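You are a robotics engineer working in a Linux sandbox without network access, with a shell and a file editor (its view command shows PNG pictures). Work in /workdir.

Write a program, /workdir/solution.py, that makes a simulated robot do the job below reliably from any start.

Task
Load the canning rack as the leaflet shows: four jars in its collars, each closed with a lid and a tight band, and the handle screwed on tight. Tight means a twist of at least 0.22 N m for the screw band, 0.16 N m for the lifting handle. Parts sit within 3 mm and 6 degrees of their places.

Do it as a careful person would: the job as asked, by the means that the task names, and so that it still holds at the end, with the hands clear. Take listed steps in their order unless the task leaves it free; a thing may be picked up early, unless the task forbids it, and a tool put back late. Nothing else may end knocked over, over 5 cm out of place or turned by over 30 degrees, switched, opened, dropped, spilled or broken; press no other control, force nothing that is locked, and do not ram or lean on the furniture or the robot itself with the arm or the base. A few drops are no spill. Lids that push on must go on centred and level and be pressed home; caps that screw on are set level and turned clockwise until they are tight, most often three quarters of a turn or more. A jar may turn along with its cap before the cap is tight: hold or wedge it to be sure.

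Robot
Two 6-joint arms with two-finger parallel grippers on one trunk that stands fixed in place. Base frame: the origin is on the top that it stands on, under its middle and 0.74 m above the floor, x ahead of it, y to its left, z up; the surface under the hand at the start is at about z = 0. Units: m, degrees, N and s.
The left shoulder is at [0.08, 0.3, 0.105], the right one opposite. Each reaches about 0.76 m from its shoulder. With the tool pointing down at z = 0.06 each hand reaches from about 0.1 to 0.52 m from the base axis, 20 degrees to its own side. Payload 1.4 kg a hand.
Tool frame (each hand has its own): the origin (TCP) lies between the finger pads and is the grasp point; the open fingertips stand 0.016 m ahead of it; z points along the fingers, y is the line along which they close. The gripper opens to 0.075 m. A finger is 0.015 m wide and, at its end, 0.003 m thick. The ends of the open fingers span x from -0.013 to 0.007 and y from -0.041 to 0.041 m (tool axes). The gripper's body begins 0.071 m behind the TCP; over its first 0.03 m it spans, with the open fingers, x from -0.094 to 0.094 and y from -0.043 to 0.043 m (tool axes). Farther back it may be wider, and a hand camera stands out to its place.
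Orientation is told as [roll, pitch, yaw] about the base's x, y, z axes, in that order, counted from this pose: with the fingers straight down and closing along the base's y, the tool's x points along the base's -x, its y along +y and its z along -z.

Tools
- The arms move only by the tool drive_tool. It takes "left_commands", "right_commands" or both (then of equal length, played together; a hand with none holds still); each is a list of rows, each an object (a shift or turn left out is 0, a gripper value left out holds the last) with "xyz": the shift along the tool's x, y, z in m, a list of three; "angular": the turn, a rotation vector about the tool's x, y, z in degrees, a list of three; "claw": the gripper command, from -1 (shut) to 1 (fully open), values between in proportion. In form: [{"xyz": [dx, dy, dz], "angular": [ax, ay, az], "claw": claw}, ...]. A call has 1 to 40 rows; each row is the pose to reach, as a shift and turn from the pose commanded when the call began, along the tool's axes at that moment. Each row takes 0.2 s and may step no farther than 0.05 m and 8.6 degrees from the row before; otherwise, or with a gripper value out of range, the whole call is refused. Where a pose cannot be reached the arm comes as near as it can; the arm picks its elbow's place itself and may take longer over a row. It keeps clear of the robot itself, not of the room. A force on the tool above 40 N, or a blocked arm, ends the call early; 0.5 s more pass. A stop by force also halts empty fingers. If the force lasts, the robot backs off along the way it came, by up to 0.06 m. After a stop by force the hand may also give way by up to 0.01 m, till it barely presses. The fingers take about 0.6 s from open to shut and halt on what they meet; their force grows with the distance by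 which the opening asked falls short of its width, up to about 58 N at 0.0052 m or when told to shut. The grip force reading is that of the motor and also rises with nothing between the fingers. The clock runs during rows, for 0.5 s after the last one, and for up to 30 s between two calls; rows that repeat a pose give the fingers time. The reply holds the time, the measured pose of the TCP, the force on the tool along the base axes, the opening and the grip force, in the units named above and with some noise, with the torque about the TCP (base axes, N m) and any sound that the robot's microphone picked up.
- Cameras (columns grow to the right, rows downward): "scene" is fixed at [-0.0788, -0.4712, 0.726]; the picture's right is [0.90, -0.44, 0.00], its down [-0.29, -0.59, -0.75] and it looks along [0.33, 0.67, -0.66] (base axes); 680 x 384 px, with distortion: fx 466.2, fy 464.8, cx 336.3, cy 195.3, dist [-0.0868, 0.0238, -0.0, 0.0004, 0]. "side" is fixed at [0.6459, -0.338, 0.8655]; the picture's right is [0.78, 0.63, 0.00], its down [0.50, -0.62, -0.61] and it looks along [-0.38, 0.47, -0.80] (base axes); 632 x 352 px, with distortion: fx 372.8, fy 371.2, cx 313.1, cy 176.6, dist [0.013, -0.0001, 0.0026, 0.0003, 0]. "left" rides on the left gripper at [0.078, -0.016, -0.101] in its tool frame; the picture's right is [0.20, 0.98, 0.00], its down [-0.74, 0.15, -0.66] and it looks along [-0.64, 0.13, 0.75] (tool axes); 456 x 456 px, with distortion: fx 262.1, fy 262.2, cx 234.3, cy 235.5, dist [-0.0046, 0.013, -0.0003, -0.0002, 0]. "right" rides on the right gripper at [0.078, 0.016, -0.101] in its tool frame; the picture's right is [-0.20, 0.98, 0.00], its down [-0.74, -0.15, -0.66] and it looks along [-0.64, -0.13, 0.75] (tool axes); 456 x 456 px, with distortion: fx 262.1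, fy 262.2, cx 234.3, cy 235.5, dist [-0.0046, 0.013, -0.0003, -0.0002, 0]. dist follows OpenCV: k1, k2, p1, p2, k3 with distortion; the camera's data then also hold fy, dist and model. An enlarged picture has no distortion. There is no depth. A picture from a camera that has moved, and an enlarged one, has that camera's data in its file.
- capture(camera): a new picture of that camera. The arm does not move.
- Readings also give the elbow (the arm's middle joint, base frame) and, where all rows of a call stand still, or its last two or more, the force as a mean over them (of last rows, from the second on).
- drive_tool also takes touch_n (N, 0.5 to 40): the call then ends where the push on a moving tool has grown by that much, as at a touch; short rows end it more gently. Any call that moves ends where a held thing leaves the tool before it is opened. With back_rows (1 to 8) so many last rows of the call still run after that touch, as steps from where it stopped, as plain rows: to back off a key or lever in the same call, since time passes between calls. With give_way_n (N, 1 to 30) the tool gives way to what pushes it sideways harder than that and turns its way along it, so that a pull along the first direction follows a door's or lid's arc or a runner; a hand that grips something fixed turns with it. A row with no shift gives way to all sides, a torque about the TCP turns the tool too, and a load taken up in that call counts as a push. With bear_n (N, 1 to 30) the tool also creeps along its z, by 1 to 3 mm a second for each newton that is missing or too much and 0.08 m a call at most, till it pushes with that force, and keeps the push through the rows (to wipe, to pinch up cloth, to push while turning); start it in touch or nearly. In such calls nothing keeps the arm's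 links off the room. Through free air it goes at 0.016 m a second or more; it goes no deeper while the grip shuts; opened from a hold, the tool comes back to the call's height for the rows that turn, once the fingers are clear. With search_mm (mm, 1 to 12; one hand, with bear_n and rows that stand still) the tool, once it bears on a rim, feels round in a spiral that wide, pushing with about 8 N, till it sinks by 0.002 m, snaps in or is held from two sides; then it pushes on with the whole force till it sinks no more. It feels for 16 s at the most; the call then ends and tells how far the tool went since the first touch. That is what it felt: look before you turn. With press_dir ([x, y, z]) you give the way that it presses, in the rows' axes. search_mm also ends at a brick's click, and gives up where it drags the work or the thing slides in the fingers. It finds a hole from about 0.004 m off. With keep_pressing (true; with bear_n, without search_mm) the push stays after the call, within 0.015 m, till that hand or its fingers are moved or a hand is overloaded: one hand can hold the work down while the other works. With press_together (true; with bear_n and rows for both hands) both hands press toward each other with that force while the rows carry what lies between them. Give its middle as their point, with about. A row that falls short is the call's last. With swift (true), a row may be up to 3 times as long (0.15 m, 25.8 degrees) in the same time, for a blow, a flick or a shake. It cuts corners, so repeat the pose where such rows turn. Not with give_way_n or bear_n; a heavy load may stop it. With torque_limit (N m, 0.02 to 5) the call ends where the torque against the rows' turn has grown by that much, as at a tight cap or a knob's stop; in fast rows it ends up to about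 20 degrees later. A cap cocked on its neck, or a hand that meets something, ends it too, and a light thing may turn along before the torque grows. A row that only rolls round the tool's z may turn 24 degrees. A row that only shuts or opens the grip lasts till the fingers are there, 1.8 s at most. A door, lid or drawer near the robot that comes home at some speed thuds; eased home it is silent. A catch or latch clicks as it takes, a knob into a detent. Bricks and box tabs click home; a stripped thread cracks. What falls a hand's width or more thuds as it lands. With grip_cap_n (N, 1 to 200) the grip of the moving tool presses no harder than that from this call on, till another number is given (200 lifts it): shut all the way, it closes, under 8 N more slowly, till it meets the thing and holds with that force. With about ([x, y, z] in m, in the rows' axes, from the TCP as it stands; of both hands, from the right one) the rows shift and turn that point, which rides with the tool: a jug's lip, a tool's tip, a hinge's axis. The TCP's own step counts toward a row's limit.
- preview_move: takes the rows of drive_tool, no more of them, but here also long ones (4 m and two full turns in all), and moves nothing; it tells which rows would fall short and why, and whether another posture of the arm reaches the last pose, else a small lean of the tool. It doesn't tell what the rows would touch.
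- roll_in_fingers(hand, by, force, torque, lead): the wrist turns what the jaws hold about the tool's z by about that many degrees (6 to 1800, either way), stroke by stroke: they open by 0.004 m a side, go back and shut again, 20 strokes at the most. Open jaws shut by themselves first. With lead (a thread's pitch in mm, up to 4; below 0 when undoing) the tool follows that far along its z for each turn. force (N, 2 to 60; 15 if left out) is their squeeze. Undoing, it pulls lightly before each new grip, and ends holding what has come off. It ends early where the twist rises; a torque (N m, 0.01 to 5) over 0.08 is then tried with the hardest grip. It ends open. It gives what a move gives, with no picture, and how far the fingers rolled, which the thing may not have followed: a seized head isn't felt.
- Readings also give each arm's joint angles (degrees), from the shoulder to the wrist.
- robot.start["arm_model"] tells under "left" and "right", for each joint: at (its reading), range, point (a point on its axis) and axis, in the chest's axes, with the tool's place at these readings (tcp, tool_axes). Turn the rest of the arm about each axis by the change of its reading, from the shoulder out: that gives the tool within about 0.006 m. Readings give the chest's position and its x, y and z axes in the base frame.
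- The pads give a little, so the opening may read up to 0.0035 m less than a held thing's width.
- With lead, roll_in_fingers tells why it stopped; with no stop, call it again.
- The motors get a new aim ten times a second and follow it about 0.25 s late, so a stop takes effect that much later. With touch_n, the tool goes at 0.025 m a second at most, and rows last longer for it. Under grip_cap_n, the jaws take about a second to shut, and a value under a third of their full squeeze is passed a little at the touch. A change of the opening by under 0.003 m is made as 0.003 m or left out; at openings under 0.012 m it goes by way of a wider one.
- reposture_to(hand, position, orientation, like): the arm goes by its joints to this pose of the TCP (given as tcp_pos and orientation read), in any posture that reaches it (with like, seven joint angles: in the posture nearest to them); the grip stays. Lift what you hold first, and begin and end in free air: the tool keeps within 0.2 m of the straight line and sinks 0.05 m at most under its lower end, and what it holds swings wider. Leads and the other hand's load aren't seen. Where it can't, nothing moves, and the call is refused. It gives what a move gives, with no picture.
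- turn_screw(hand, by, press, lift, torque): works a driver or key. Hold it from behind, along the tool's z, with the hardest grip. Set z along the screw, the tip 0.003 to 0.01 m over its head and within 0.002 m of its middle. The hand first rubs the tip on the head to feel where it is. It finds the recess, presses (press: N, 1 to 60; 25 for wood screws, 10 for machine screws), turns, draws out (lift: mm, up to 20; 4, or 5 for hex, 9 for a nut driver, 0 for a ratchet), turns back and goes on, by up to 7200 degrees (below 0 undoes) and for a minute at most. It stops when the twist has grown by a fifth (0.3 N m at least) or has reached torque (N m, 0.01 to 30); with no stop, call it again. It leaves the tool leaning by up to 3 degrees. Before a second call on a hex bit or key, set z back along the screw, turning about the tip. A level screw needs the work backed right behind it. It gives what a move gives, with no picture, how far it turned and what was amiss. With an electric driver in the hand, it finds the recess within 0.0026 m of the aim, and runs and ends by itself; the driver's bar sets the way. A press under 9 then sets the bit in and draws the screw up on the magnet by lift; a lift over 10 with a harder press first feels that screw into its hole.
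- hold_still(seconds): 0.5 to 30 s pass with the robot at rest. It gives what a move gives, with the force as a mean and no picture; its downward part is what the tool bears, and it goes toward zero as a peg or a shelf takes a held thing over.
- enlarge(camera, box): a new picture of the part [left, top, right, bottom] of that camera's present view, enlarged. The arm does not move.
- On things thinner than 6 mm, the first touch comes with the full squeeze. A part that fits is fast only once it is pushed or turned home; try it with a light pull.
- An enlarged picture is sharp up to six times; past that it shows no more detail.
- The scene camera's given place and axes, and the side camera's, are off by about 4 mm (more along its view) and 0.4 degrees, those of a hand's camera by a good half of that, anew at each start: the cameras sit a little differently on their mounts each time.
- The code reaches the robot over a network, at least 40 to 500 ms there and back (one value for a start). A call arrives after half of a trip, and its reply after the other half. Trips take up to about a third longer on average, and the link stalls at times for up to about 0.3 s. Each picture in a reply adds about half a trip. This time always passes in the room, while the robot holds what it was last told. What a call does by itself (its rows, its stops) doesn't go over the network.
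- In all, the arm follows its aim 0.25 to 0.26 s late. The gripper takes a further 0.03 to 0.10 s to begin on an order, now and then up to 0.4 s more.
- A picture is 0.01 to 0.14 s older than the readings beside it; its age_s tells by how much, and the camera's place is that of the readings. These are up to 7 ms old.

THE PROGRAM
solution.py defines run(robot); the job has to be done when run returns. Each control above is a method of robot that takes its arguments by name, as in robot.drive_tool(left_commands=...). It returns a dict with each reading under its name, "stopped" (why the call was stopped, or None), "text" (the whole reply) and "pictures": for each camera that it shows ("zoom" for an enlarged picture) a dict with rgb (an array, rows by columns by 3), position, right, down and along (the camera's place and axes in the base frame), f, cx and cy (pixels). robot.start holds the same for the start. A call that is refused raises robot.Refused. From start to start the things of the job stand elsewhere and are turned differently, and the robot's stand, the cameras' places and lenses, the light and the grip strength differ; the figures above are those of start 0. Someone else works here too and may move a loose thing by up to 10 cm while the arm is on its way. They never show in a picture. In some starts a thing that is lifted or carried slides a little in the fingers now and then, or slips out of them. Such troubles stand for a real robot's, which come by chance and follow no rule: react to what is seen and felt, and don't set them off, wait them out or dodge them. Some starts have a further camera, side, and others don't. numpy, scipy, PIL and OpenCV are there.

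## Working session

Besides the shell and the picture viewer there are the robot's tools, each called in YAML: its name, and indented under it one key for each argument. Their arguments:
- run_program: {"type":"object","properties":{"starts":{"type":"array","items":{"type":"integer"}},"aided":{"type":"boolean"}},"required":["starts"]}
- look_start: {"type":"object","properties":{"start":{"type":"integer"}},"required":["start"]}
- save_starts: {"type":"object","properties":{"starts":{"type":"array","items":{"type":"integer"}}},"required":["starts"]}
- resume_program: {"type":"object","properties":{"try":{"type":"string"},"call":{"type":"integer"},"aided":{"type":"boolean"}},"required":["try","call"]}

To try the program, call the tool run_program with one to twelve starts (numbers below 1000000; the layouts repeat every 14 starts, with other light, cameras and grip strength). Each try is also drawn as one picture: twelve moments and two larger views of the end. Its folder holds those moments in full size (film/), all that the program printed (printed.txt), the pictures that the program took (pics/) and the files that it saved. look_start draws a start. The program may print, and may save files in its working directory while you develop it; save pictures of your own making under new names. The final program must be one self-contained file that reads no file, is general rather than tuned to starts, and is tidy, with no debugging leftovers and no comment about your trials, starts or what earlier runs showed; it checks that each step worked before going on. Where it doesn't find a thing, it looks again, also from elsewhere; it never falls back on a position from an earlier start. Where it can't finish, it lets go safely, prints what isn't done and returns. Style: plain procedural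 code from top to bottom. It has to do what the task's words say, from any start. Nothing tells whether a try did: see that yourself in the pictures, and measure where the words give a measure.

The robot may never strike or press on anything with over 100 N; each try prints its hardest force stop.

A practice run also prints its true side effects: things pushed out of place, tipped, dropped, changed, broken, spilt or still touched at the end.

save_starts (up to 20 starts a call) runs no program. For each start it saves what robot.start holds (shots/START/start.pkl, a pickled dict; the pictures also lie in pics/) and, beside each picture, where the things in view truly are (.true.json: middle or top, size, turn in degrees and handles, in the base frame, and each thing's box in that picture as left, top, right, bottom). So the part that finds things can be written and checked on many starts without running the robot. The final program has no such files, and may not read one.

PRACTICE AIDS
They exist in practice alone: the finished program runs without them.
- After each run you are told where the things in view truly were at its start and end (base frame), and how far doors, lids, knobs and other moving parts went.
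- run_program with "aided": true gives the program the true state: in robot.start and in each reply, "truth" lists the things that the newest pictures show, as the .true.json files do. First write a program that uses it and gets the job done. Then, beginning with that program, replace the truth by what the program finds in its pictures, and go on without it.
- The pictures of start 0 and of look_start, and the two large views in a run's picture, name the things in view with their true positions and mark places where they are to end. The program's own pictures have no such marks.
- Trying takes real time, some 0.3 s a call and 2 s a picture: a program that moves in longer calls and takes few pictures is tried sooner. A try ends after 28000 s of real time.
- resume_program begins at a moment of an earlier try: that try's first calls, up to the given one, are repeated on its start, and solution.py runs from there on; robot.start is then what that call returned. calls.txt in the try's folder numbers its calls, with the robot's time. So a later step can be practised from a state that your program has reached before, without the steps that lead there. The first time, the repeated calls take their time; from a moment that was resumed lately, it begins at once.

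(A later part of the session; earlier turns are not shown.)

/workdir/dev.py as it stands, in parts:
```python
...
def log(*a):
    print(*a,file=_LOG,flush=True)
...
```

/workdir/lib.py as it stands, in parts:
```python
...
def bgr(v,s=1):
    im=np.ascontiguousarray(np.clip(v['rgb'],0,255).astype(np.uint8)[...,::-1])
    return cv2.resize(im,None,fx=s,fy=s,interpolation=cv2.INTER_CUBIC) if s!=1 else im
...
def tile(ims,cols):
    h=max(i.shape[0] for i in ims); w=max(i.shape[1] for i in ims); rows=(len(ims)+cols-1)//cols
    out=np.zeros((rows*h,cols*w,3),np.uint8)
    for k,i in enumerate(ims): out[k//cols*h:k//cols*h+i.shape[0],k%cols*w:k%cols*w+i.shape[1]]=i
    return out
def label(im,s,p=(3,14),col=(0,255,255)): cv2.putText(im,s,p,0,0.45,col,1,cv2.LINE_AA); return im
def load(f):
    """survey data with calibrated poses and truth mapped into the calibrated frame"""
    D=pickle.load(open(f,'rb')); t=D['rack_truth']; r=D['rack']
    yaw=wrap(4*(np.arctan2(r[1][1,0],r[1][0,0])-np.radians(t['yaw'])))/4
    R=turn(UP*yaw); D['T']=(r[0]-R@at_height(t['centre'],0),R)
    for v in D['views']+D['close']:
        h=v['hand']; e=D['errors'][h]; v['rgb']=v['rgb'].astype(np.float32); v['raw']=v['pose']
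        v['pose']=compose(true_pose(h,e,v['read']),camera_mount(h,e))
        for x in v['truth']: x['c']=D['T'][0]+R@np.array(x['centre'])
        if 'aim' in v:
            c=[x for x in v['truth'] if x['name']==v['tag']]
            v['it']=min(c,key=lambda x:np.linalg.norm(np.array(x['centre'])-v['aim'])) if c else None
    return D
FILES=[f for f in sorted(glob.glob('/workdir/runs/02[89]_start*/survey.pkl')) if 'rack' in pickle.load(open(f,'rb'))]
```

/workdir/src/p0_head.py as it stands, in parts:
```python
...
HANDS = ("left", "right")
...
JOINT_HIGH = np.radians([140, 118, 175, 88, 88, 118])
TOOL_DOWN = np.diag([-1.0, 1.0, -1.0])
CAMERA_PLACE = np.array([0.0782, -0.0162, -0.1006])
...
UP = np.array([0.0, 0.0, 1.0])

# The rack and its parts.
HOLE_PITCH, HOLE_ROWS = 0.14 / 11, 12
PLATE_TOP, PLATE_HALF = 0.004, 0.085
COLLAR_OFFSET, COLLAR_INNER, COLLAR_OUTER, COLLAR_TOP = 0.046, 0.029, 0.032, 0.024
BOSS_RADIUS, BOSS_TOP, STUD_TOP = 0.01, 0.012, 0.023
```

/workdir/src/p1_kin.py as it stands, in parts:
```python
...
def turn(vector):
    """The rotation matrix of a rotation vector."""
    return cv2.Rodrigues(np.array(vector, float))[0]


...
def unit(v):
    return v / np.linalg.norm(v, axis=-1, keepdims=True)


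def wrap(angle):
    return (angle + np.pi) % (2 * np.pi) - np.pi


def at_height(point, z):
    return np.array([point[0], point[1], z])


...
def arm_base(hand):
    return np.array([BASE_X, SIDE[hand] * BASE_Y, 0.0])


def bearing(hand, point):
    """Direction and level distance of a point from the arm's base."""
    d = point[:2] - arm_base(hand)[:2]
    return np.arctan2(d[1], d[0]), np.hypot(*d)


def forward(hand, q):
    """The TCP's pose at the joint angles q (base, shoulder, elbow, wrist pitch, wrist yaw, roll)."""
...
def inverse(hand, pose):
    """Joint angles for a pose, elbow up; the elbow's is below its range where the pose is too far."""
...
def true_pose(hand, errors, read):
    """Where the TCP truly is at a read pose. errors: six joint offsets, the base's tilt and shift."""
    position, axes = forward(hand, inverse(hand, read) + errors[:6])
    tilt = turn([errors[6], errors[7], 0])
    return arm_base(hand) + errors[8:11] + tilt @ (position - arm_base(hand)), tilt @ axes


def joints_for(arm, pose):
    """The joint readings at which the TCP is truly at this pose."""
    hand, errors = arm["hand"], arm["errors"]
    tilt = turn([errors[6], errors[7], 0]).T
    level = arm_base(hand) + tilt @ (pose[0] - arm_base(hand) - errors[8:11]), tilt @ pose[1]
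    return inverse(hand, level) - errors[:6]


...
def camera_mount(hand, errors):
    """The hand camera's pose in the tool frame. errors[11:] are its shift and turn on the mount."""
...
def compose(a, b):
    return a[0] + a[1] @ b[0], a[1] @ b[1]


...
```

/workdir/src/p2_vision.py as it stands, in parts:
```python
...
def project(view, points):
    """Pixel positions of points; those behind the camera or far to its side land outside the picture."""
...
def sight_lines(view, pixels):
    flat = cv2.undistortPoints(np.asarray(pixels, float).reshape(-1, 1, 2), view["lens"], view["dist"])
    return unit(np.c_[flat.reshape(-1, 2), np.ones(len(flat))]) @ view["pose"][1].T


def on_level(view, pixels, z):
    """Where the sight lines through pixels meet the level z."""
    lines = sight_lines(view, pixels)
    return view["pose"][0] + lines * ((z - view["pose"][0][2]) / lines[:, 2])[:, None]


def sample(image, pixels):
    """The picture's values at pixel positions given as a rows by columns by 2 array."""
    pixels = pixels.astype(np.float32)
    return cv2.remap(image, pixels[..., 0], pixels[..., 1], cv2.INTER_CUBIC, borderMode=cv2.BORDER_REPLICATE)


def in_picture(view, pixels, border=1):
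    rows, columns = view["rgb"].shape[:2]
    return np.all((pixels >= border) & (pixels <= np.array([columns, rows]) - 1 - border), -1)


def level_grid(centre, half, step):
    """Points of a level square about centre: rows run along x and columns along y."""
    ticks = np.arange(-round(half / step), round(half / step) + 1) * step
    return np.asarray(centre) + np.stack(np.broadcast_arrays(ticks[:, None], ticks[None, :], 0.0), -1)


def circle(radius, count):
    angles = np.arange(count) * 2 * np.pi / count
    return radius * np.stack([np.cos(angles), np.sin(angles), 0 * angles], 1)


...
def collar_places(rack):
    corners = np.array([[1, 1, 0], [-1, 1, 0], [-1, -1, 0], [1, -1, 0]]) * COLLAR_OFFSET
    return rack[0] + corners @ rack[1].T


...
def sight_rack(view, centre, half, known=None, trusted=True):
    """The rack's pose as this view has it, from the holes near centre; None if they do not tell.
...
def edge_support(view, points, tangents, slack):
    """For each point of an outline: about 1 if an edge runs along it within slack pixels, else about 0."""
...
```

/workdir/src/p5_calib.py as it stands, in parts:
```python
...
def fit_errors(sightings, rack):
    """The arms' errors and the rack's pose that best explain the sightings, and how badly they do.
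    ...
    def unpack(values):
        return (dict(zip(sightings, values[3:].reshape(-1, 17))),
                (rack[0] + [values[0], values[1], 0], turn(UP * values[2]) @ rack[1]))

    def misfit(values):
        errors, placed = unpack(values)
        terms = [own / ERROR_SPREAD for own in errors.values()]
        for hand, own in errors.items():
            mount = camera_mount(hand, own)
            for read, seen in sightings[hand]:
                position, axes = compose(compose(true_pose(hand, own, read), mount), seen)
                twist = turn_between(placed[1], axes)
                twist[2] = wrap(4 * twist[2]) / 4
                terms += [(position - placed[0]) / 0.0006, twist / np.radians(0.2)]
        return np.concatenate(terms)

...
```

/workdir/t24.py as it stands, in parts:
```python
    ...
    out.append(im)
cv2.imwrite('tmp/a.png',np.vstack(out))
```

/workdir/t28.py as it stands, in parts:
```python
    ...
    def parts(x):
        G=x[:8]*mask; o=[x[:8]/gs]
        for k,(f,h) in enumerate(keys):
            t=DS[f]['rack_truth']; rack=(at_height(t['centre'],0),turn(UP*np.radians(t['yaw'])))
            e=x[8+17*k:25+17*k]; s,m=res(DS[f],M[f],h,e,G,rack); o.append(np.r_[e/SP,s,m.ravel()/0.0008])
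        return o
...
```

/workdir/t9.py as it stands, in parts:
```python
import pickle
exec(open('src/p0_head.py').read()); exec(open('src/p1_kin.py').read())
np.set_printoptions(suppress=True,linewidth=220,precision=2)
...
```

```bash
cd /workdir; python3 - <<'E'
import re
p='src/p0_head.py'; s=open(p).read()
s=s.replace("HOLE_PITCH, HOLE_ROWS = 0.14 / 11, 12","HOLE_PITCH, HOLE_ROWS = 0.01262, 12").replace("PLATE_TOP, PLATE_HALF = 0.004, 0.085","PLATE_TOP, PLATE_HALF = 0.005, 0.085")
s=s.replace("TOOL_DOWN = ","SAG = np.radians([0, 1.3, 0.3, 0, 0, 0])  # how far each joint gives unread, per metre of reach\nTOOL_DOWN = ")
open(p,'w').write(s)
p='src/p1_kin.py'; s=open(p).read()
s=s.replace("inverse(hand, read) + errors[:6])","inverse(hand, read) + errors[:6] + SAG * bearing(hand, read[0])[1])")
s=s.replace("return inverse(hand, level) - errors[:6]","""q = inverse(hand, level) - errors[:6]
    return q - SAG * bearing(hand, forward(hand, q)[0])[1]""")
open(p,'w').write(s)
p='src/p5_calib.py'; s=open(p).read()
s=re.sub(r"ERROR_SPREAD = .*\n","""# Usual value and spread of an arm's errors: joint offsets, base tilt, base shift, camera shift, camera turn.
ERROR_UNITS = np.r_[[np.radians(1)] * 8, [0.001] * 6, [np.radians(1)] * 3]
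ERROR_MEAN = ERROR_UNITS * [0, -0.1, 0.1, 0, 0, 0, -0.15, -0.7, 0, 0, -0.7, 0, 0, 1, 0, 0, 0]
ERROR_SPREAD = ERROR_UNITS * [0.4, 0.3, 0.4, 2, 1.6, 2.4, 0.2, 0.2, 10, 3, 1, 2.5, 1.5, 1.5, 0.15, 0.15, 0.1]
""",s)
s=s.replace("values[3:].reshape(-1, 17)))","ERROR_MEAN + values[3:].reshape(-1, 17)))").replace("[own / ERROR_SPREAD for","[(own - ERROR_MEAN) / ERROR_SPREAD for").replace("/ 0.0006, twist / np.radians(0.2)","/ 0.0005, twist / np.radians(0.15)")
s=s.replace("< 1.3","< 1.5")
open(p,'w').write(s)
E
cat > t30.py <<'E'
from lib import *
DS=pickle.load(open('tmp/ds.pkl','rb')); M=pickle.load(open('tmp/marks.pkl','rb')); C={}; ALL=[]
for f,D in DS.items():
    S={h:[(read,((s[0]+s[1]@[0,0,.004])*HOLE_PITCH/(.14/11)-s[1]@[0,0,PLATE_TOP],s[1])) for read,s in D['sightings'][h]] for h in HANDS}
    e,rack,mis=fit_errors(S,D['rack']); P=[];Q=[]
    for m in M[f]:
        if m['score']<0.8 or m['kind']=='jar': continue
        h=m['hand']; c=compose(true_pose(h,e[h],m['read']),camera_mount(h,e[h])); P.append(c[0]+c[1]@(m['cam']*1.015)); Q.append(m['true'])
    P=np.array(P);Q=np.array(Q); a=(P[:,0]+1j*P[:,1]); b=Q[:,0]+1j*Q[:,1]; w=np.vdot(b-b.mean(),a-a.mean()); w/=abs(w); d=(b-b.mean())*w-(a-a.mean()); t=a.mean()-w*b.mean()
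    ALL+=list(np.c_[abs(d),P[:,2]-Q[:,2]]*1000); C[f]=dict(errors=e,rack=rack,T=(np.array([t.real,t.imag,0]),turn(UP*np.angle(w))))
    T=C[f]['T']; print(f[-14:-11],round(mis,2),(T[0]+T[1]@at_height(D['rack_truth']['centre'],0)-rack[0])*1000)
ALL=np.array(ALL); print(np.sqrt((ALL**2).mean(0)),abs(ALL).max(0),ALL.mean(0)); pickle.dump(C,open('tmp/cal.pkl','wb'))
E
python3 t30.py
python3 - <<'E'
s=open('/workdir/lib.py').read()
a=s.index("    D=pickle.load(open(f,'rb')); t=D['rack_truth']"); b=s.index("    for v in D['views']+D['close']:")
s=s[:a]+"""    D=pickle.load(open(f,'rb')); C=pickle.load(open('/workdir/tmp/cal.pkl','rb'))
    if f in C: D.update(C[f])
    else:
        t=D['rack_truth']; r=D['rack']; R=turn(UP*wrap(4*(np.arctan2(r[1][1,0],r[1][0,0])-np.radians(t['yaw'])))/4); D['T']=(r[0]-R@at_height(t['centre'],0),R)
    R=D['T'][1]
"""+s[b:]
s=s[:s.index("FILES=[")]+"FILES=list(pickle.load(open('/workdir/tmp/cal.pkl','rb')))\n"
open('/workdir/lib.py','w').write(s)
E
cat > t31.py <<'E'
from lib import *
DS=[load(f) for f in FILES]; u=circle(1,72); tg=np.cross(UP,u); out=[]
def pic(acc,rs,zs,N):
    im=np.hstack([np.clip(a[::-1]/N*330,0,255).astype(np.uint8) for a in acc]); im=cv2.cvtColor(cv2.resize(im,None,fx=5,fy=5,interpolation=cv2.INTER_NEAREST),cv2.COLOR_GRAY2BGR)
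    for i in range(3):
        for r in range(int(rs[0]*1000)+1,int(rs[-1]*1000),2): label(im,'|'+str(r),(int((i*len(rs)+(r/1000-rs[0])/0.00025)*5),12)); 
    for z in range(0,70,2):
        y=int((zs[-1]-z/1000)/0.00025*5)
        if 20<y<im.shape[0]: label(im,'-'+str(z),(0,y+6))
    return im
rs=np.arange(0.015,0.03,0.00025); zs=np.arange(0.044,0.068,0.00025); acc=np.zeros((3,len(zs),len(rs))); N=0
for D in DS:
    for v in D['close']:
        if not v.get('zoom') or 'jar' not in v['tag'] or not v['it']: continue
        c=at_height(v['it']['c'],0); f=unit(at_height(c-v['pose'][0],0)); k=u@f
        g=level_grid(c,0.003,0.0002).reshape(-1,3); s=edge_support(v,g[:,None]+u*.0205+UP*.059,tg,2).mean(1); p=g[s.argmax()]
        print('%.1f:%.1f(%.1f)'%(np.hypot(*(c-v['pose'][0])[:2])/(v['pose'][0][2]-.06),(p-c)@f*1000,s.max()),end=' ')
        S=edge_support(v,p+rs[None,:,None,None]*u+zs[:,None,None,None]*UP,tg,1.2); N+=1
        for i,m in enumerate((k<-0.5,abs(k)<=0.5,k>0.5)): acc[i]+=S[...,m].mean(-1)
out.append(pic(acc,rs,zs,N)); print()
rs=np.arange(0.023,0.038,0.00025); zs=np.arange(0.016,0.03,0.00025); acc=np.zeros((3,len(zs),len(rs))); N=0; O=[]
for D in DS:
    for v in D['views']:
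        x=sight_rack(v,on_level(v,[[228,110]],0)[0],0.2)
        if not x: continue
        for c in collar_places(x):
            if not in_picture(v,project(v,c+u*.033+UP*.024)).all() or project(v,c+UP*.024)[1]>170: continue
            f=unit(at_height(c-v['pose'][0],0)); k=u@f; U=u@x[1].T
            S=edge_support(v,c+rs[None,:,None,None]*u+zs[:,None,None,None]*UP,tg,0.8); N+=1
            for i,m in enumerate((k<-0.5,abs(k)<=0.5,k>0.5)): acc[i]+=S[...,m].mean(-1)
            g=level_grid(c,0.002,0.0001).reshape(-1,3); s=sum(edge_support(v,g[:,None]+u*r+UP*.024,tg,0.8).mean(1) for r in(.029,.032)); p=g[s.argmax()]
            O.append([(p-c)@unit(c-x[0])/np.sqrt(2),(p-c)@f,s.max()/2])
out.append(pic(acc,rs,zs,N)); O=np.array(O); print(N,np.median(O,0)*[1000,1000,1],O.std(0)*1000)
cv2.imwrite('tmp/a.png',np.vstack(out))
E
python3 t31.py
```

```text
107 0.6 [ 0.137 -0.292  0.   ]
110 0.9 [-0.099  0.85   0.   ]
112 0.84 [-1.133 -0.306  0.   ]
113 0.71 [-0.225  0.59   0.   ]
115 0.72 [-1.963  0.895  0.   ]
116 0.84 [0.607 0.639 0.   ]
118 0.64 [-0.75  -0.363  0.   ]
119 0.67 [0.19  0.141 0.   ]
120 0.75 [-0.681  0.02   0.   ]
123 0.71 [0.231 0.391 0.   ]
125 0.56 [-0.776  0.48   0.   ]
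[1.042 1.076] [3.595 3.961] [0.858 0.127]
0.5:0.9(0.9) 1.3:0.9(0.7) 0.5:-1.4(0.8) 0.5:-1.4(0.8) 0.4:2.7(0.7) 1.2:-2.0(0.6) 0.5:-2.3(0.8) 0.5:-2.1(0.8) 0.4:1.0(0.7) 0.4:-1.8(0.8) 0.5:-1.1(0.8) 1.3:3.7(0.8) 0.5:1.4(0.9) 1.3:2.3(0.7) 0.5:-0.1(0.7) 0.5:-2.5(0.8) 0.5:1.6(0.8) 1.3:-0.2(0.6) 0.5:0.1(0.8) 1.3:1.9(0.8) 0.5:1.4(0.8) 0.5:-0.3(0.9) 1.3:0.6(0.7) 0.5:0.0(0.8) 0.5:0.5(0.8) 0.5:0.3(0.8) 0.5:0.2(0.8) 0.5:-0.1(0.8) 0.6:0.5(0.9) 1.5:-2.2(0.7) 0.6:-0.6(0.9) 1.5:-0.7(0.6) 1.4:-3.3(0.7) 0.5:-0.0(0.8) 1.4:1.7(0.6) 0.5:-1.1(0.8) 1.2:0.0(0.7) 1.3:0.2(0.7) 0.5:0.2(0.8) 1.3:-1.6(0.7) 1.4:-0.9(0.7) 1.4:-1.4(0.7) 0.5:-2.6(0.7) 0.5:-1.3(0.8) 
47 [-0.223 -0.037  0.58 ] [ 0.279  0.387 54.159]
```

View /workdir/tmp/a.png

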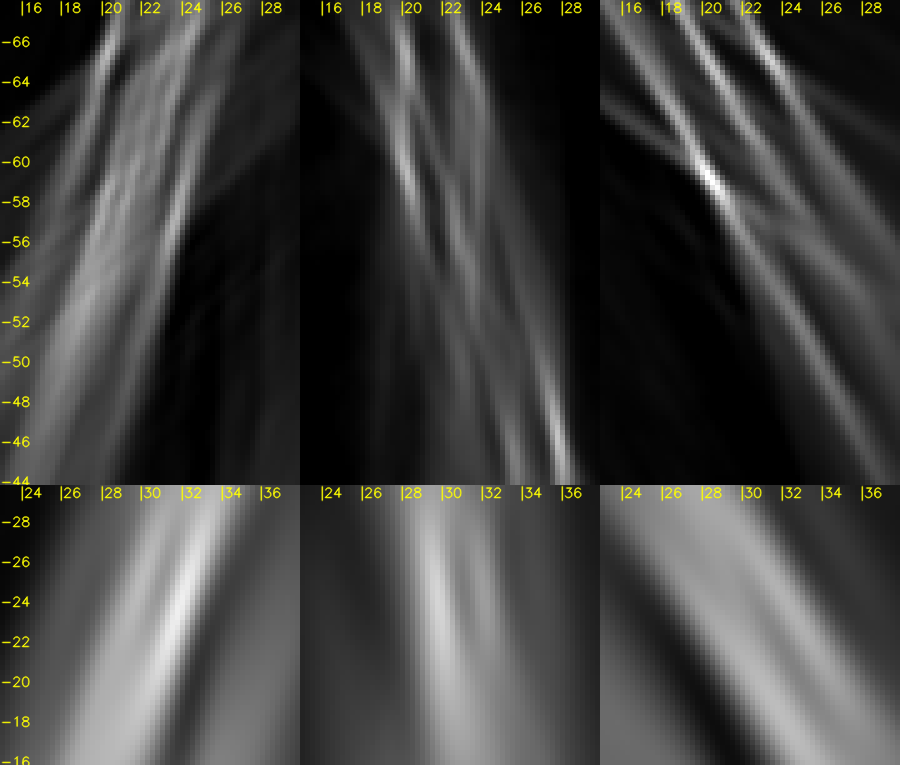

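```bash
cd /workdir; cat > t32.py <<'E'
from lib import *
def chroma(v):
    s=np.log(cv2.GaussianBlur(v['rgb'],(0,0),1.5)+8); return np.dstack([s[...,0]-s[...,1],s[...,1]-s[...,2]])
ims=[]; P={}
for f in FILES:
    D=load(f); line=f[-14:-11]
    for h in HANDS:
        V=[v for v in D['views'] if v['hand']==h]; C=np.concatenate([chroma(v)[:200:4,::4].reshape(-1,2) for v in V])
        H,xa,xb=np.histogram2d(*C[C[:,1]>0.15].T,[np.arange(-.1,.7,.01),np.arange(0,1.2,.01)]); H=ndimage.gaussian_filter(H,3); i,j=np.unravel_index(H.argmax(),H.shape); m=np.array([xa[i],xb[j]])+.005
        line+=' %s %s'%(h[0],m.round(2))
        for v in V:
            c=chroma(v)-m
            def add(n,pts):
                u=project(v,pts); ok=in_picture(v,u)&(u[:,1]<185)
                if ok.any(): P.setdefault(n,[]).append(sample(c,u[ok][None])[0])
            for t in v['truth']:
                n=t['name'].split()[-1]; b=at_height(t['c'],0)
                if n=='jar': add(n,b+UP*.059+circle(.012,12))
                if n=='lid': add(n,b+UP*.028+circle(.016,12))
                if n=='band': add(n,b+UP*.014+circle(.022,12)); add('table',b+circle(.05,12))
                if n=='crock':
                    u=circle(1,40); u=u[u@unit(at_height(v['pose'][0]-b,0))>.6]
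                    for z in(.01,.03,.06): add(n,b+UP*z+u*.1)
                if n=='stand' and 'lid' in t['name']: add(n,b+UP*.008+circle(.01,8))
                if n=='rack': add(n,b+UP*.005+circle(.02,12))
    print(line)
cols={'table':(0,120,200),'jar':(0,0,255),'lid':(0,255,255),'band':(0,255,0),'crock':(255,255,255),'stand':(255,100,0),'rack':(255,0,255)}
im=np.zeros((700,1000,3),np.uint8); X=lambda a,b:(int(350+a*500),int(350-b*400))
for k,(n,c) in enumerate(cols.items()):
    p=np.concatenate(P[n]); print(n,len(p),np.percentile(p,[2,10,50,90,98],axis=0).T.round(2).tolist()); label(im,n,(3,14+14*k),c)
    for a,b in p[::max(1,len(p)//900)]: cv2.circle(im,X(a,b),1,c,-1)
for a in np.arange(-.6,1.3,.2): label(im,'|%.1f'%a,X(a,-.85))
for b in np.arange(-.8,.9,.2): label(im,'-%.1f'%b,X(-.62,b))
cv2.imwrite('tmp/a.png',im)
E
python3 t32.py
```

```text
107 l [0.19 0.34] r [0.16 0.29]
110 l [0.21 0.42] r [0.24 0.42]
112 l [0.2  0.38] r [0.17 0.38]
113 l [0.15 0.3 ] r [0.2 0.3]
115 l [0.17 0.32] r [0.17 0.32]
116 l [0.21 0.38] r [0.17 0.34]
118 l [0.26 0.44] r [0.2  0.36]
119 l [0.17 0.38] r [0.14 0.32]
120 l [0.27 0.5 ] r [0.26 0.48]
123 l [0.16 0.4 ] r [0.19 0.38]
125 l [0.2  0.36] r [0.18 0.3 ]
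table 986 [[-0.04, -0.02, 0.0, 0.03, 0.05], [-0.06, -0.04, 0.01, 0.08, 0.15]]
jar 734 [[-0.03, 0.22, 1.25, 2.19, 2.46], [-1.3, -1.07, -0.44, -0.31, -0.12]]
lid 1068 [[-0.17, -0.12, -0.06, -0.04, -0.02], [-0.15, 0.0, 0.28, 0.49, 0.59]]
band 886 [[-0.14, -0.09, -0.05, -0.03, -0.0], [-0.14, 0.07, 0.3, 0.47, 0.53]]Traceback (most recent call last):
  File "/workdir/t32.py", line 30, in <module>
    p=np.concatenate(P[n]); print(n,len(p),np.percentile(p,[2,10,50,90,98],axis=0).T.round(2).tolist()); label(im,n,(3,14+14*k),c)
                     ~^^^
KeyError: 'crock'
```

View /workdir/tmp/a.png

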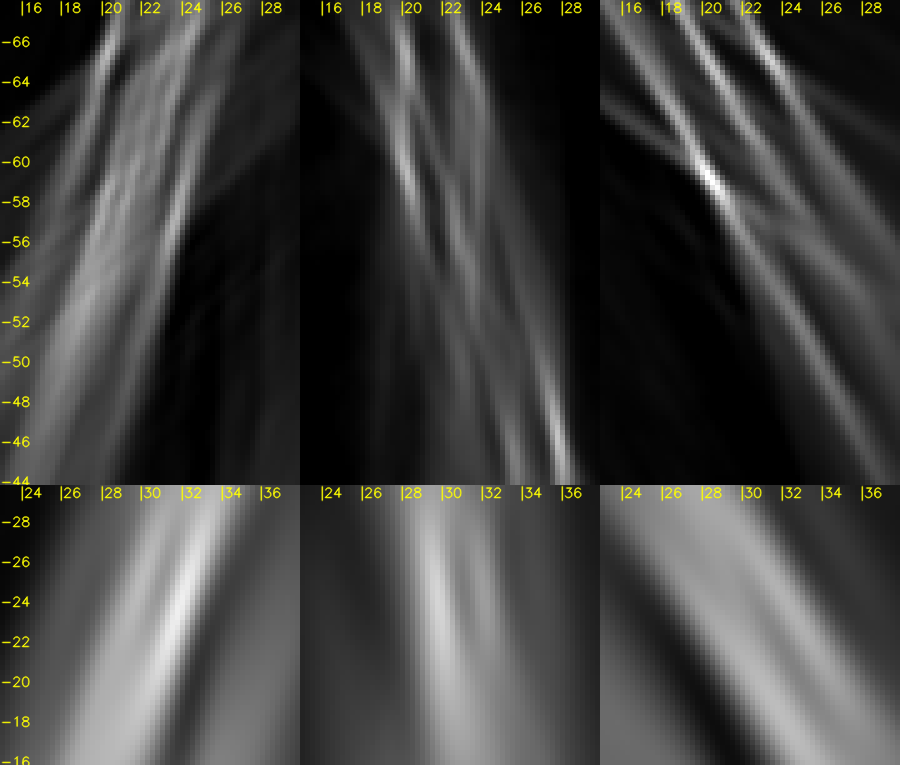

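```bash
cd /workdir; cat > t33.py <<'E'
from lib import *
def chroma(v):
    s=np.log(cv2.GaussianBlur(v['rgb'],(0,0),1.5)+8); return np.dstack([s[...,0]-s[...,1],s[...,1]-s[...,2]])
ims=[]
for f,tags in((FILES[2],['l(25, 0.33','l(60, 0.33','r(-10, 0.33']),(FILES[6],['l(25, 0.33','l(60, 0.33','r(-45, 0.33']),(FILES[3],['l(25, 0.33','l(60, 0.33','r(-10, 0.33']),(FILES[8],['l(25, 0.33','l(60, 0.33','r(-10, 0.33'])):
    D=load(f)
    for h in HANDS:
        V=[v for v in D['views'] if v['hand']==h]; C=np.concatenate([chroma(v)[:200:4,::4].reshape(-1,2) for v in V])
        H,xa,xb=np.histogram2d(*C[C[:,1]>0.15].T,[np.arange(-.1,.7,.01),np.arange(0,1.2,.01)]); H=ndimage.gaussian_filter(H,3); i,j=np.unravel_index(H.argmax(),H.shape); m=np.array([xa[i],xb[j]])+.005
        for v in V:
            if not any((h[0]+v['tag']).startswith(t) for t in tags): continue
            c=chroma(v)-m; o=np.zeros((456,456,3),np.uint8)
            o[...,2]=np.clip(128+c[...,0]*1000,0,255); o[...,1]=np.clip(128+c[...,1]*500,0,255); o[...,0]=128
            ok=(abs(c[...,0])<.06)&(c[...,1]>-.09)&(c[...,1]<.17); o[ok]//=2
            ims+=[bgr(v,.6),cv2.resize(o,None,fx=.6,fy=.6)]
cv2.imwrite('tmp/a.png',tile(ims,6))
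E
python3 t33.py
```

```text
(no output)
```

View /workdir/tmp/a.png

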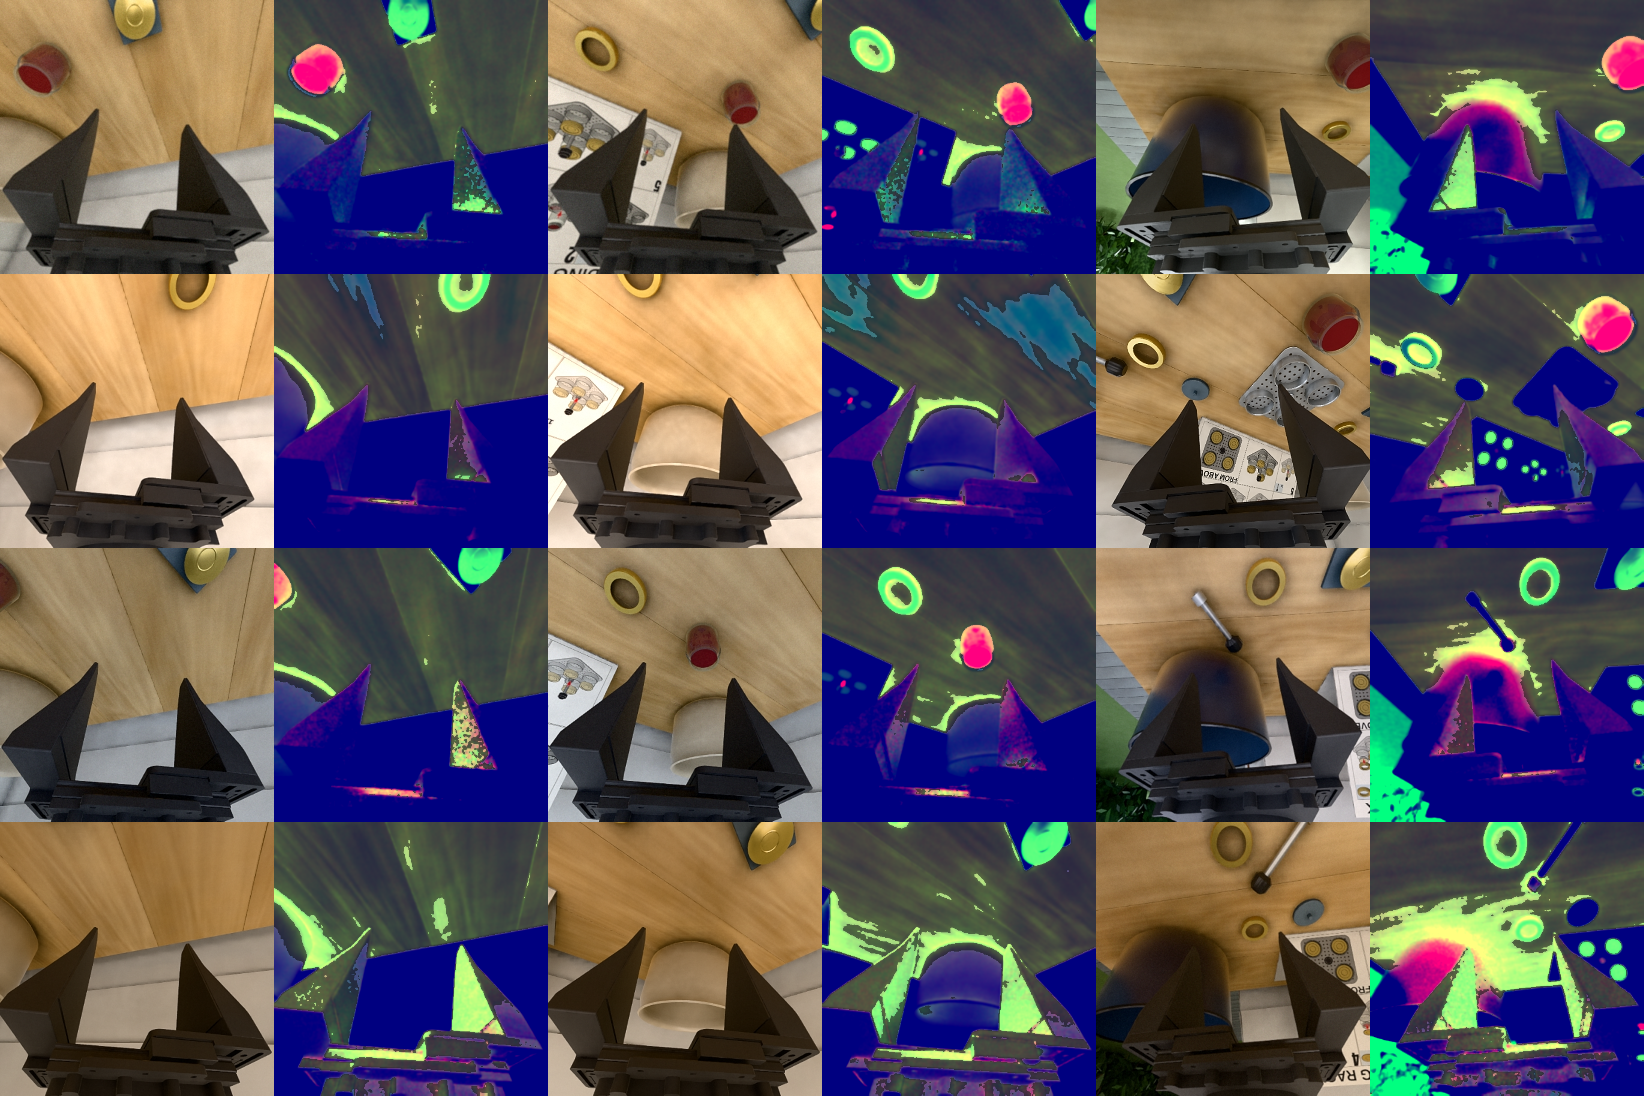

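```bash
cd /workdir; python3 - <<'E'
p='src/p0_head.py'; s=open(p).read()
s=s.replace("COLLAR_TOP = 0.046, 0.029, 0.032, 0.024","COLLAR_TOP = 0.0458, 0.0293, 0.032, 0.0245")
s=s.replace('''
# The rack and its parts.''','''FINGER_CORNERS = np.array([[x, y, z] for x, thick, z in (
    (0.007, 0.003, 0.016), (-0.008, 0.003, 0.016), (0.007, 0.031, -0.06), (-0.096, 0.031, -0.058)) for y in (0, thick)])

# The rack and its parts.''')
s+='''HANDLE_LENGTH, KNOB_MIDDLE, KNOB_RADIUS = 0.11, 0.013, 0.015

# Each part is round about an axis. Its rims: height, radius, and the range of the cosine to the line of
# sight within which the rim shows. Its flanks: height and radius at both ends.
RIMS = {"jar": [(0.059, 0.0203, -0.3, 1), (0.064, 0.02, -1, 0), (0.064, 0.0235, -0.3, 1), (0.001, 0.0275, -1, -0.3)],
        "lid": [(0.0025, 0.0235, -1, 1), (0.0035, 0.0097, -1, 1)],
        "band": [(0.014, 0.0188, -1, 1), (0.014, 0.0259, -1, 1), (0.0, 0.027, -1, -0.3)],
        "collar": [(COLLAR_TOP, COLLAR_INNER, -1, 1), (COLLAR_TOP, COLLAR_OUTER, -1, 1)],
        "handle": [(0.0, 0.009, -1, 0), (0.014, 0.009, -1, 0), (0.11, 0.008, -1, 0)]}
FLANKS = {"jar": [(0.006, 0.028, 0.046, 0.028)],
          "handle": [(0.001, 0.009, 0.013, 0.009), (0.018, 0.005, 0.08, 0.005), (0.085, 0.009, 0.0905, 0.0147),
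                     (0.0915, 0.0147, 0.1025, 0.0147), (0.1035, 0.0147, 0.109, 0.009)]}
'''
open(p,'w').write(s)
E
cat >> src/p2_vision.py <<'E'


def outline(kind, places, axes, eye):
    """Points and tangents of the outline that a part shows the eye, for arrays of its place and axis."""
    angles = (np.arange(32) + 0.5) * np.pi / 16
    marks = [(height, radius, np.cos(angle), np.sin(angle), 0, 0) for height, radius, low, high in RIMS[kind]
             for angle in angles[::1 if radius > 0.012 else 2] if low <= np.cos(angle) <= high]
    for low, first, high, last in FLANKS.get(kind, []):
        marks += [(low + part * (high - low), first + part * (last - first), 0, side, 1, (last - first) / (high - low))
                  for part in np.linspace(0, 1, int((high - low) / 0.006) + 3) for side in (-1, 1)]
    height, radius, cosine, sine, flank, slope = np.array(marks).T[..., None]
    axes = np.asarray(axes)[..., None, :]
    middles = np.asarray(places)[..., None, :] + height * axes
    along = ((middles - eye) * axes).sum(-1, keepdims=True)
    off = middles - eye - along * axes
    grazing = np.clip((slope * along - radius) / np.linalg.norm(off, axis=-1, keepdims=True), -1, 1)
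    cosine, sine = np.where(flank, grazing, cosine), np.where(flank, sine * np.sqrt(1 - grazing ** 2), sine)
    outward = cosine * unit(off) + sine * np.cross(axes, unit(off))
    return middles + radius * outward, np.where(flank, axes + slope * outward, np.cross(axes, outward))


def hand_mask(view):
    """Which pixels of a hand camera's picture show the hand itself."""
    if "mask" not in view:
        mask = np.zeros(view["rgb"].shape[:2], np.uint8)
        own = {**view, "pose": camera_mount(view["hand"], np.zeros(17))}
        half = view["opening"] / 2
        corners = [(FINGER_CORNERS + [0, half, 0]) * [1, side, 1] for side in (-1, 1)]
        corners.append(np.array([[x, y, -0.058] for x in (0.007, -0.5) for y in (-0.1, 0.1)] + [[0.007, 0, -0.09]]))
        for each in corners:
            cv2.fillConvexPoly(mask, cv2.convexHull(project(own, each).astype(np.int32)), 1)
        view["mask"] = ndimage.distance_transform_edt(mask == 0) < 0.04 * view["lens"][0, 0]
    return view["mask"]


def lookup(view, image, points):
    """An image's values at the pixels where the view has these points; zero outside the picture."""
    pixels = project(view, points)
    return ndimage.map_coordinates(image, [pixels[..., 1] + 0.5, pixels[..., 0] + 0.5], order=0, prefilter=False)


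def outline_score(view, kind, places, axes, slack):
    """The mean support of a part's outline; what the view cannot see of it counts for nothing."""
    points, tangents = outline(kind, places, axes, view["pose"][0])
    return (edge_support(view, points, tangents, slack) * lookup(view, ~hand_mask(view), points)).mean(-1)


def climb(score, steps):
    """The values near zero at which score(values, slack) is highest, and that score; coarse to fine."""
    ticks = np.stack(np.meshgrid(*[np.arange(-2, 3)] * len(steps)), -1).reshape(-1, len(steps)) * steps
    values = np.zeros(len(steps))
    for scale, slack in ((1, 2.0), (0.5, 1.3), (0.25, 1.0), (0.1, 1.0)):
        scores = score(values + scale * ticks, slack)
        values = values + scale * ticks[scores.argmax()]
    return values, scores.max()


def fit_part(view, kind, place, axis=UP, depth=False):
    """A part's place, axis and score, from a close guess. A lying part may swing; with depth, it may be nearer."""
    sight = place + axis * RIMS[kind][0][0] - view["pose"][0]
    pixel = np.linalg.norm(sight) / view["lens"][0, 0]
    shifts = np.array([[1.5 * pixel, 0, 0], [0, 1.5 * pixel, 0]] + [0.012 * sight] * depth)
    lying = axis[2] < 0.5
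    swing = np.cross(UP, axis) * pixel / 0.04

    def placed(values):
        turned = unit(axis + values[..., -1:] * swing) if lying else axis
        return place + values[..., :len(shifts)] @ shifts + (axis - turned) * HANDLE_LENGTH / 2, turned

    values, score = climb(lambda values, slack: outline_score(view, kind, *placed(values), slack),
                          np.ones(len(shifts) + lying))
    return *placed(values), score


# ---------------------------------------------------------------- colours and finding parts

def chroma_of(view):
    """Log ratios of red to green and of green to blue."""
    shade = np.log(cv2.GaussianBlur(view["rgb"], (0, 0), 1.2) + 8)
    return shade[..., :2] - shade[..., 1:]


def bench_chroma(views):
    """The commonest warm chroma in these views, which is the bench's."""
    chroma = np.concatenate([chroma_of(view)[~hand_mask(view)][::7] for view in views])
    counts, first, second = np.histogram2d(*chroma.T, [np.arange(0, 0.6, 0.01), np.arange(0.18, 1, 0.01)])
    row, column = np.unravel_index(ndimage.gaussian_filter(counts, 3).argmax(), counts.shape)
    return np.array([first[row], second[column]]) + 0.005


def colours_of(view, bench):
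    """Masks of the colours that tell the parts apart, judged against the bench's chroma."""
    red, yellow = np.moveaxis(chroma_of(view) - bench, 2, 0)
    hue = red - 0.35 * yellow
    grey = cv2.GaussianBlur(view["rgb"].mean(2), (0, 0), 1.2)
    free = ~hand_mask(view)
    glare = view["rgb"][..., 0] > 238
    wood = free & (hue < 0.08) & (hue > -0.07 - 0.07 * glare) & (yellow > -0.1) & (yellow < 0.45)
    light = np.median(grey[wood]) if wood.any() else 128
    return {"wood": wood & (grey > 0.25 * light), "red": free & (hue > 0.25),
            "gold": free & (hue < -0.065) & (yellow > -0.2), "dark": free & (grey < 0.5 * light) & (yellow < 0.05),
            "grey": free & (yellow < -0.12) & (hue < 0.1)}


def share(view, mask, places, offsets):
    """For each place, the share of the points at these offsets from it that have the mask's colour."""
    return lookup(view, mask, np.asarray(places)[..., None, :] + offsets).mean(-1)


def has_colour(view, colours, kind, places):
    """Whether an upright part standing at each of these places fits the colours that the view has there."""
    if kind == "jar":
        return share(view, colours["red"], places, np.r_[circle(0.014, 8) + UP * 0.055, circle(0.014, 8) + UP * 0.03]) > 0.4
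    if kind == "lid":
        return share(view, colours["gold"], places, np.r_[circle(0.017, 10), circle(0.005, 6)] + UP * 0.004) > 0.6
    return share(view, colours["gold"], places, circle(0.0225, 16) + UP * 0.014) > 0.45


def level_places(view, z, stride):
    """Points of the level z behind every stride-th pixel, up to 65 degrees off the vertical."""
    rows, columns = np.nonzero(~hand_mask(view)[::stride, ::stride])
    lines = sight_lines(view, stride * np.c_[columns, rows])
    lines = lines[lines[:, 2] < -np.cos(np.radians(65))]
    return view["pose"][0] + lines * ((z - view["pose"][0][2]) / lines[:, 2:])


def best_fits(view, kind, places, axes, least):
    """Fits from the best of these guesses that lie apart from each other."""
    found = []
    scores = outline_score(view, kind, places, axes, 1.6) if len(places) else np.zeros(0)
    while len(scores) and scores.max() > 0.75 * least and len(found) < 8:
        best = scores.argmax()
        place, axis, score = fit_part(view, kind, places[best], axes[best])
        found.append({"kind": kind, "place": place, "axis": axis, "score": score})
        scores[np.linalg.norm(places - places[best], axis=1) < (0.13 if kind == "handle" else 0.035)] = 0
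    return [part for part in found if part["score"] > least]


def find_round_parts(view, colours):
    found = []
    for kind, z in (("jar", 0), ("lid", PEDESTAL_TOP), ("band", 0)):
        top = UP * RIMS[kind][0][0]
        places = level_places(view, z + top[2], 2) - top
        places = places[has_colour(view, colours, kind, places)]
        found += best_fits(view, kind, places, np.tile(UP, (len(places), 1)), 0.3)
    return found


def find_handle(view, colours):
    """The handle lies on its black knob and its socket; its axis runs from the socket to the knob."""
    knobs = level_places(view, KNOB_RADIUS, 3)
    knobs = knobs[(share(view, colours["dark"], knobs, circle(0.007, 8)) > 0.7)
                  & (share(view, colours["dark"], knobs, circle(0.026, 12)) < 0.55)]
    axes = unit(circle(1, 120) + UP * 0.06)
    sockets = knobs[:, None] - axes * (HANDLE_LENGTH - KNOB_MIDDLE)
    shaft = np.linspace(0.005, 0.075, 8)[:, None] * axes[:, None]
    beside = np.concatenate([shaft + side * np.cross(UP, axes)[:, None] for side in (-0.016, 0.016)], 1)
    fitting = (share(view, colours["grey"], sockets, shaft) > 0.6) & (share(view, colours["grey"], sockets, beside) < 0.6)
    return best_fits(view, "handle", sockets[fitting], np.broadcast_to(axes, sockets.shape)[fitting], 0.3)
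E
sed -i 's/^HANDLE_LENGTH, KNOB_MIDDLE/PEDESTAL_TOP = 0.024\nHANDLE_LENGTH, KNOB_MIDDLE/' src/p0_head.py
cat > t34.py <<'E'
from lib import *
import time
from multiprocessing import Pool
NAME={'jar':'currant jelly jar','lid':'sealing lid','band':'screw band','handle':'lifting handle'}
def centre(p): return p['place']+p['axis']*(.055 if p['kind']=='handle' else 0)
def job(f):
    D=load(f); B={h:bench_chroma([v for v in D['views'] if v['hand']==h]) for h in HANDS}; out=[]
    T=[t for v in D['views']+D['close'] for t in v['truth']]; t0=time.time()
    for i,v in enumerate(D['views']+D['close']):
        if v.get('zoom'): continue
        c=colours_of(v,B[v['hand']])
        for p in find_round_parts(v,c)+find_handle(v,c):
            t=min([t for t in T if t['name']==NAME[p['kind']]],key=lambda t:np.hypot(*(t['c']-centre(p))[:2]))
            d=centre(p)-v['pose'][0]
            out.append(dict(p,f=f,i=i,close=i>=len(D['views']),err=np.hypot(*(t['c']-centre(p))[:2]),t=tuple(t['centre']),off=np.degrees(np.arctan2(np.hypot(*d[:2]),-d[2]))))
    return out,(time.time()-t0)/33
if __name__=='__main__':
    R=Pool(os.cpu_count()).map(job,FILES) if (os:=__import__('os')) else 0
    print([round(r[1],1) for r in R]); O=sum([r[0] for r in R],[]); pickle.dump(O,open('tmp/det.pkl','wb'))
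    for k in NAME:
        good=[o for o in O if o['kind']==k and o['err']<0.012]; bad=[o for o in O if o['kind']==k and o['err']>=0.012]
        best={}
        for o in good:
            if not o['close']: key=(o['f'],tuple(np.round(np.array(o['t'][:2])/.02))); best[key]=max(best.get(key,0),o['score'])
        print(k,'survey things',len(best),'lowest best',np.sort(list(best.values()))[:8].round(2),'close',len([o for o in good if o['close']]),'err50/90/max',np.percentile([o['err']*1000 for o in good],[50,90,100]).round(1))
        print('   false',len(bad),np.sort([o['score'] for o in bad])[::-1][:14].round(2))
E
nproc; time OMP_NUM_THREADS=1 python3 t34.py
```

```text
2
[0.7, 0.6, 0.7, 0.5, 0.6, 0.6, 0.7, 0.6, 0.6, 0.6, 0.5]
jar survey things 44 lowest best [0.31 0.31 0.34 0.4  0.41 0.43 0.44 0.47] close 80 err50/90/max [1.4 3.  6.9]
   false 0 []
lid survey things 44 lowest best [0.49 0.59 0.59 0.59 0.6  0.62 0.62 0.63] close 115 err50/90/max [1.3 3.4 6.4]
   false 274 [0.59 0.58 0.58 0.58 0.58 0.57 0.56 0.56 0.56 0.56 0.55 0.55 0.55 0.55]
band survey things 43 lowest best [0.47 0.48 0.61 0.63 0.66 0.67 0.68 0.69] close 109 err50/90/max [ 1.4  3.5 11.3]
   false 254 [0.55 0.55 0.51 0.51 0.51 0.5  0.49 0.49 0.49 0.49 0.49 0.48 0.48 0.48]
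handle survey things 11 lowest best [0.46 0.48 0.52 0.55 0.56 0.56 0.62 0.62] close 22 err50/90/max [1.8 3.4 4.8]
   false 92 [0.55 0.47 0.47 0.45 0.43 0.43 0.41 0.41 0.41 0.4  0.4  0.4  0.4  0.4 ]
real	2m1.664s
user	3m31.557s
sys	0m15.866s
```

```bash
cd /workdir; cat > src/p4_map.py <<'E'


# ---------------------------------------------------------------- what stands where

MAP_STEP = 0.005
MAP_GRID = level_grid([0.3, 0, 0], 1.05, MAP_STEP)[100:-100]


def map_value(layer, points):
    cells = (np.asarray(points)[..., :2] - MAP_GRID[0, 0, :2]) / MAP_STEP
    return ndimage.map_coordinates(layer, np.moveaxis(cells, -1, 0), order=1, mode="nearest")


def distance_to(cells):
    return MAP_STEP * ndimage.distance_transform_edt(~cells) if cells.any() else np.ones(cells.shape)


def bare_cells(view, colours):
    """The map's cells in which this view sees the bare bench."""
    sight = MAP_GRID - view["pose"][0]
    steep = np.hypot(sight[..., 0], sight[..., 1]) < np.tan(np.radians(66)) * view["pose"][0][2]
    return steep & lookup(view, ndimage.binary_opening(colours["wood"], iterations=2), MAP_GRID)


def draw_map(world):
    """Distances to tall and to low obstacles. Tall is what lies off the bench or covers much of it."""
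    labels = ndimage.label(world["bare"])[0]
    sizes = np.bincount(labels.ravel())[labels] * world["bare"]
    bench = np.zeros(labels.shape, np.uint8)
    cv2.fillConvexPoly(bench, cv2.convexHull(np.argwhere(sizes > 0.1 * sizes.max())[:, ::-1].astype(np.int32)), 1)
    own = np.zeros(labels.shape, bool)
    for centre in [arm_base(hand) for hand in HANDS] + [np.zeros(3)]:
        own |= np.linalg.norm(MAP_GRID - centre, axis=2) < 0.13
    covered = (sizes < 40) & ~own
    if world["rack"] is None:
        covered &= bench == 0
    else:
        covered &= np.abs((MAP_GRID - world["rack"][0]) @ world["rack"][1]).max(2) > PLATE_HALF + 0.015
    tall = covered & (distance_to(distance_to(~covered) > 0.06) < 0.085)
    for part in world["parts"]:
        near = np.linalg.norm(MAP_GRID - at_height(middle_of(part), 0), axis=2) < (0.065 if part["kind"] == "handle" else 0.04)
        tall &= ~near
        covered &= ~near | (part["kind"] == "lid")
    world["to_tall"] = distance_to(tall) - distance_to(~tall)
    world["to_low"] = distance_to(ndimage.binary_opening(covered, iterations=2))


def middle_of(part):
    return part["place"] + part["axis"] * (HANDLE_LENGTH / 2 if part["kind"] == "handle" else 0)
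E
cat > t35.py <<'E'
from lib import *
O=pickle.load(open('tmp/det.pkl','rb')); ims=[]
for f in FILES[:9]:
    D=load(f); B={h:bench_chroma([v for v in D['views'] if v['hand']==h]) for h in HANDS}
    w={'bare':np.zeros(MAP_GRID.shape[:2],bool),'rack':D['rack'],'parts':[o for o in O if o['f']==f and o['err']<.012]}
    for v in D['views']: w['bare']|=bare_cells(v,colours_of(v,B[v['hand']]))
    draw_map(w); im=np.full(w['bare'].shape+(3,),90,np.uint8); im[w['bare']]=(150,200,230); im[w['to_low']==0]=(200,120,0); im[w['to_tall']<0]=(60,0,60); im[(w['to_tall']<0)&w['bare']]=(160,0,160)
    im=cv2.resize(im[::-1,::-1],None,fx=1.33,fy=1.33,interpolation=cv2.INTER_NEAREST); P=lambda p:(int((1.05-p[1])/MAP_STEP*1.33),int((0.85-p[0])/MAP_STEP*1.33))
    for o in O:
        if o['f']==f and o['err']>=.012 and o['score']>.36: cv2.circle(im,P(middle_of(o)),2,{'lid':(0,255,255),'band':(0,255,0),'handle':(0,0,255)}[o['kind']],-1)
    for t in {t['name']:t for v in D['views'] for t in v['truth']}.values():
        if t['name'][-3:] in('pot','ock'): cv2.circle(im,P(t['c']),int(t['size'][0]/2/MAP_STEP*1.33),(255,255,255),1)
        if 'leaflet' in t['name']: cv2.polylines(im,[np.array([P(p) for p in np.array([[1,1,0],[-1,1,0],[-1,-1,0],[1,-1,0]])*np.array(t['size'])/2@turn(UP*np.radians(t['yaw'])).T+t['c']])],True,(255,255,255),1)
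    ims.append(label(im,f[-14:-11]))
cv2.imwrite('tmp/a.png',tile(ims,3))
E
time python3 t35.py
```

```text
real	0m14.735s
user	0m13.805s
sys	0m0.620s
```

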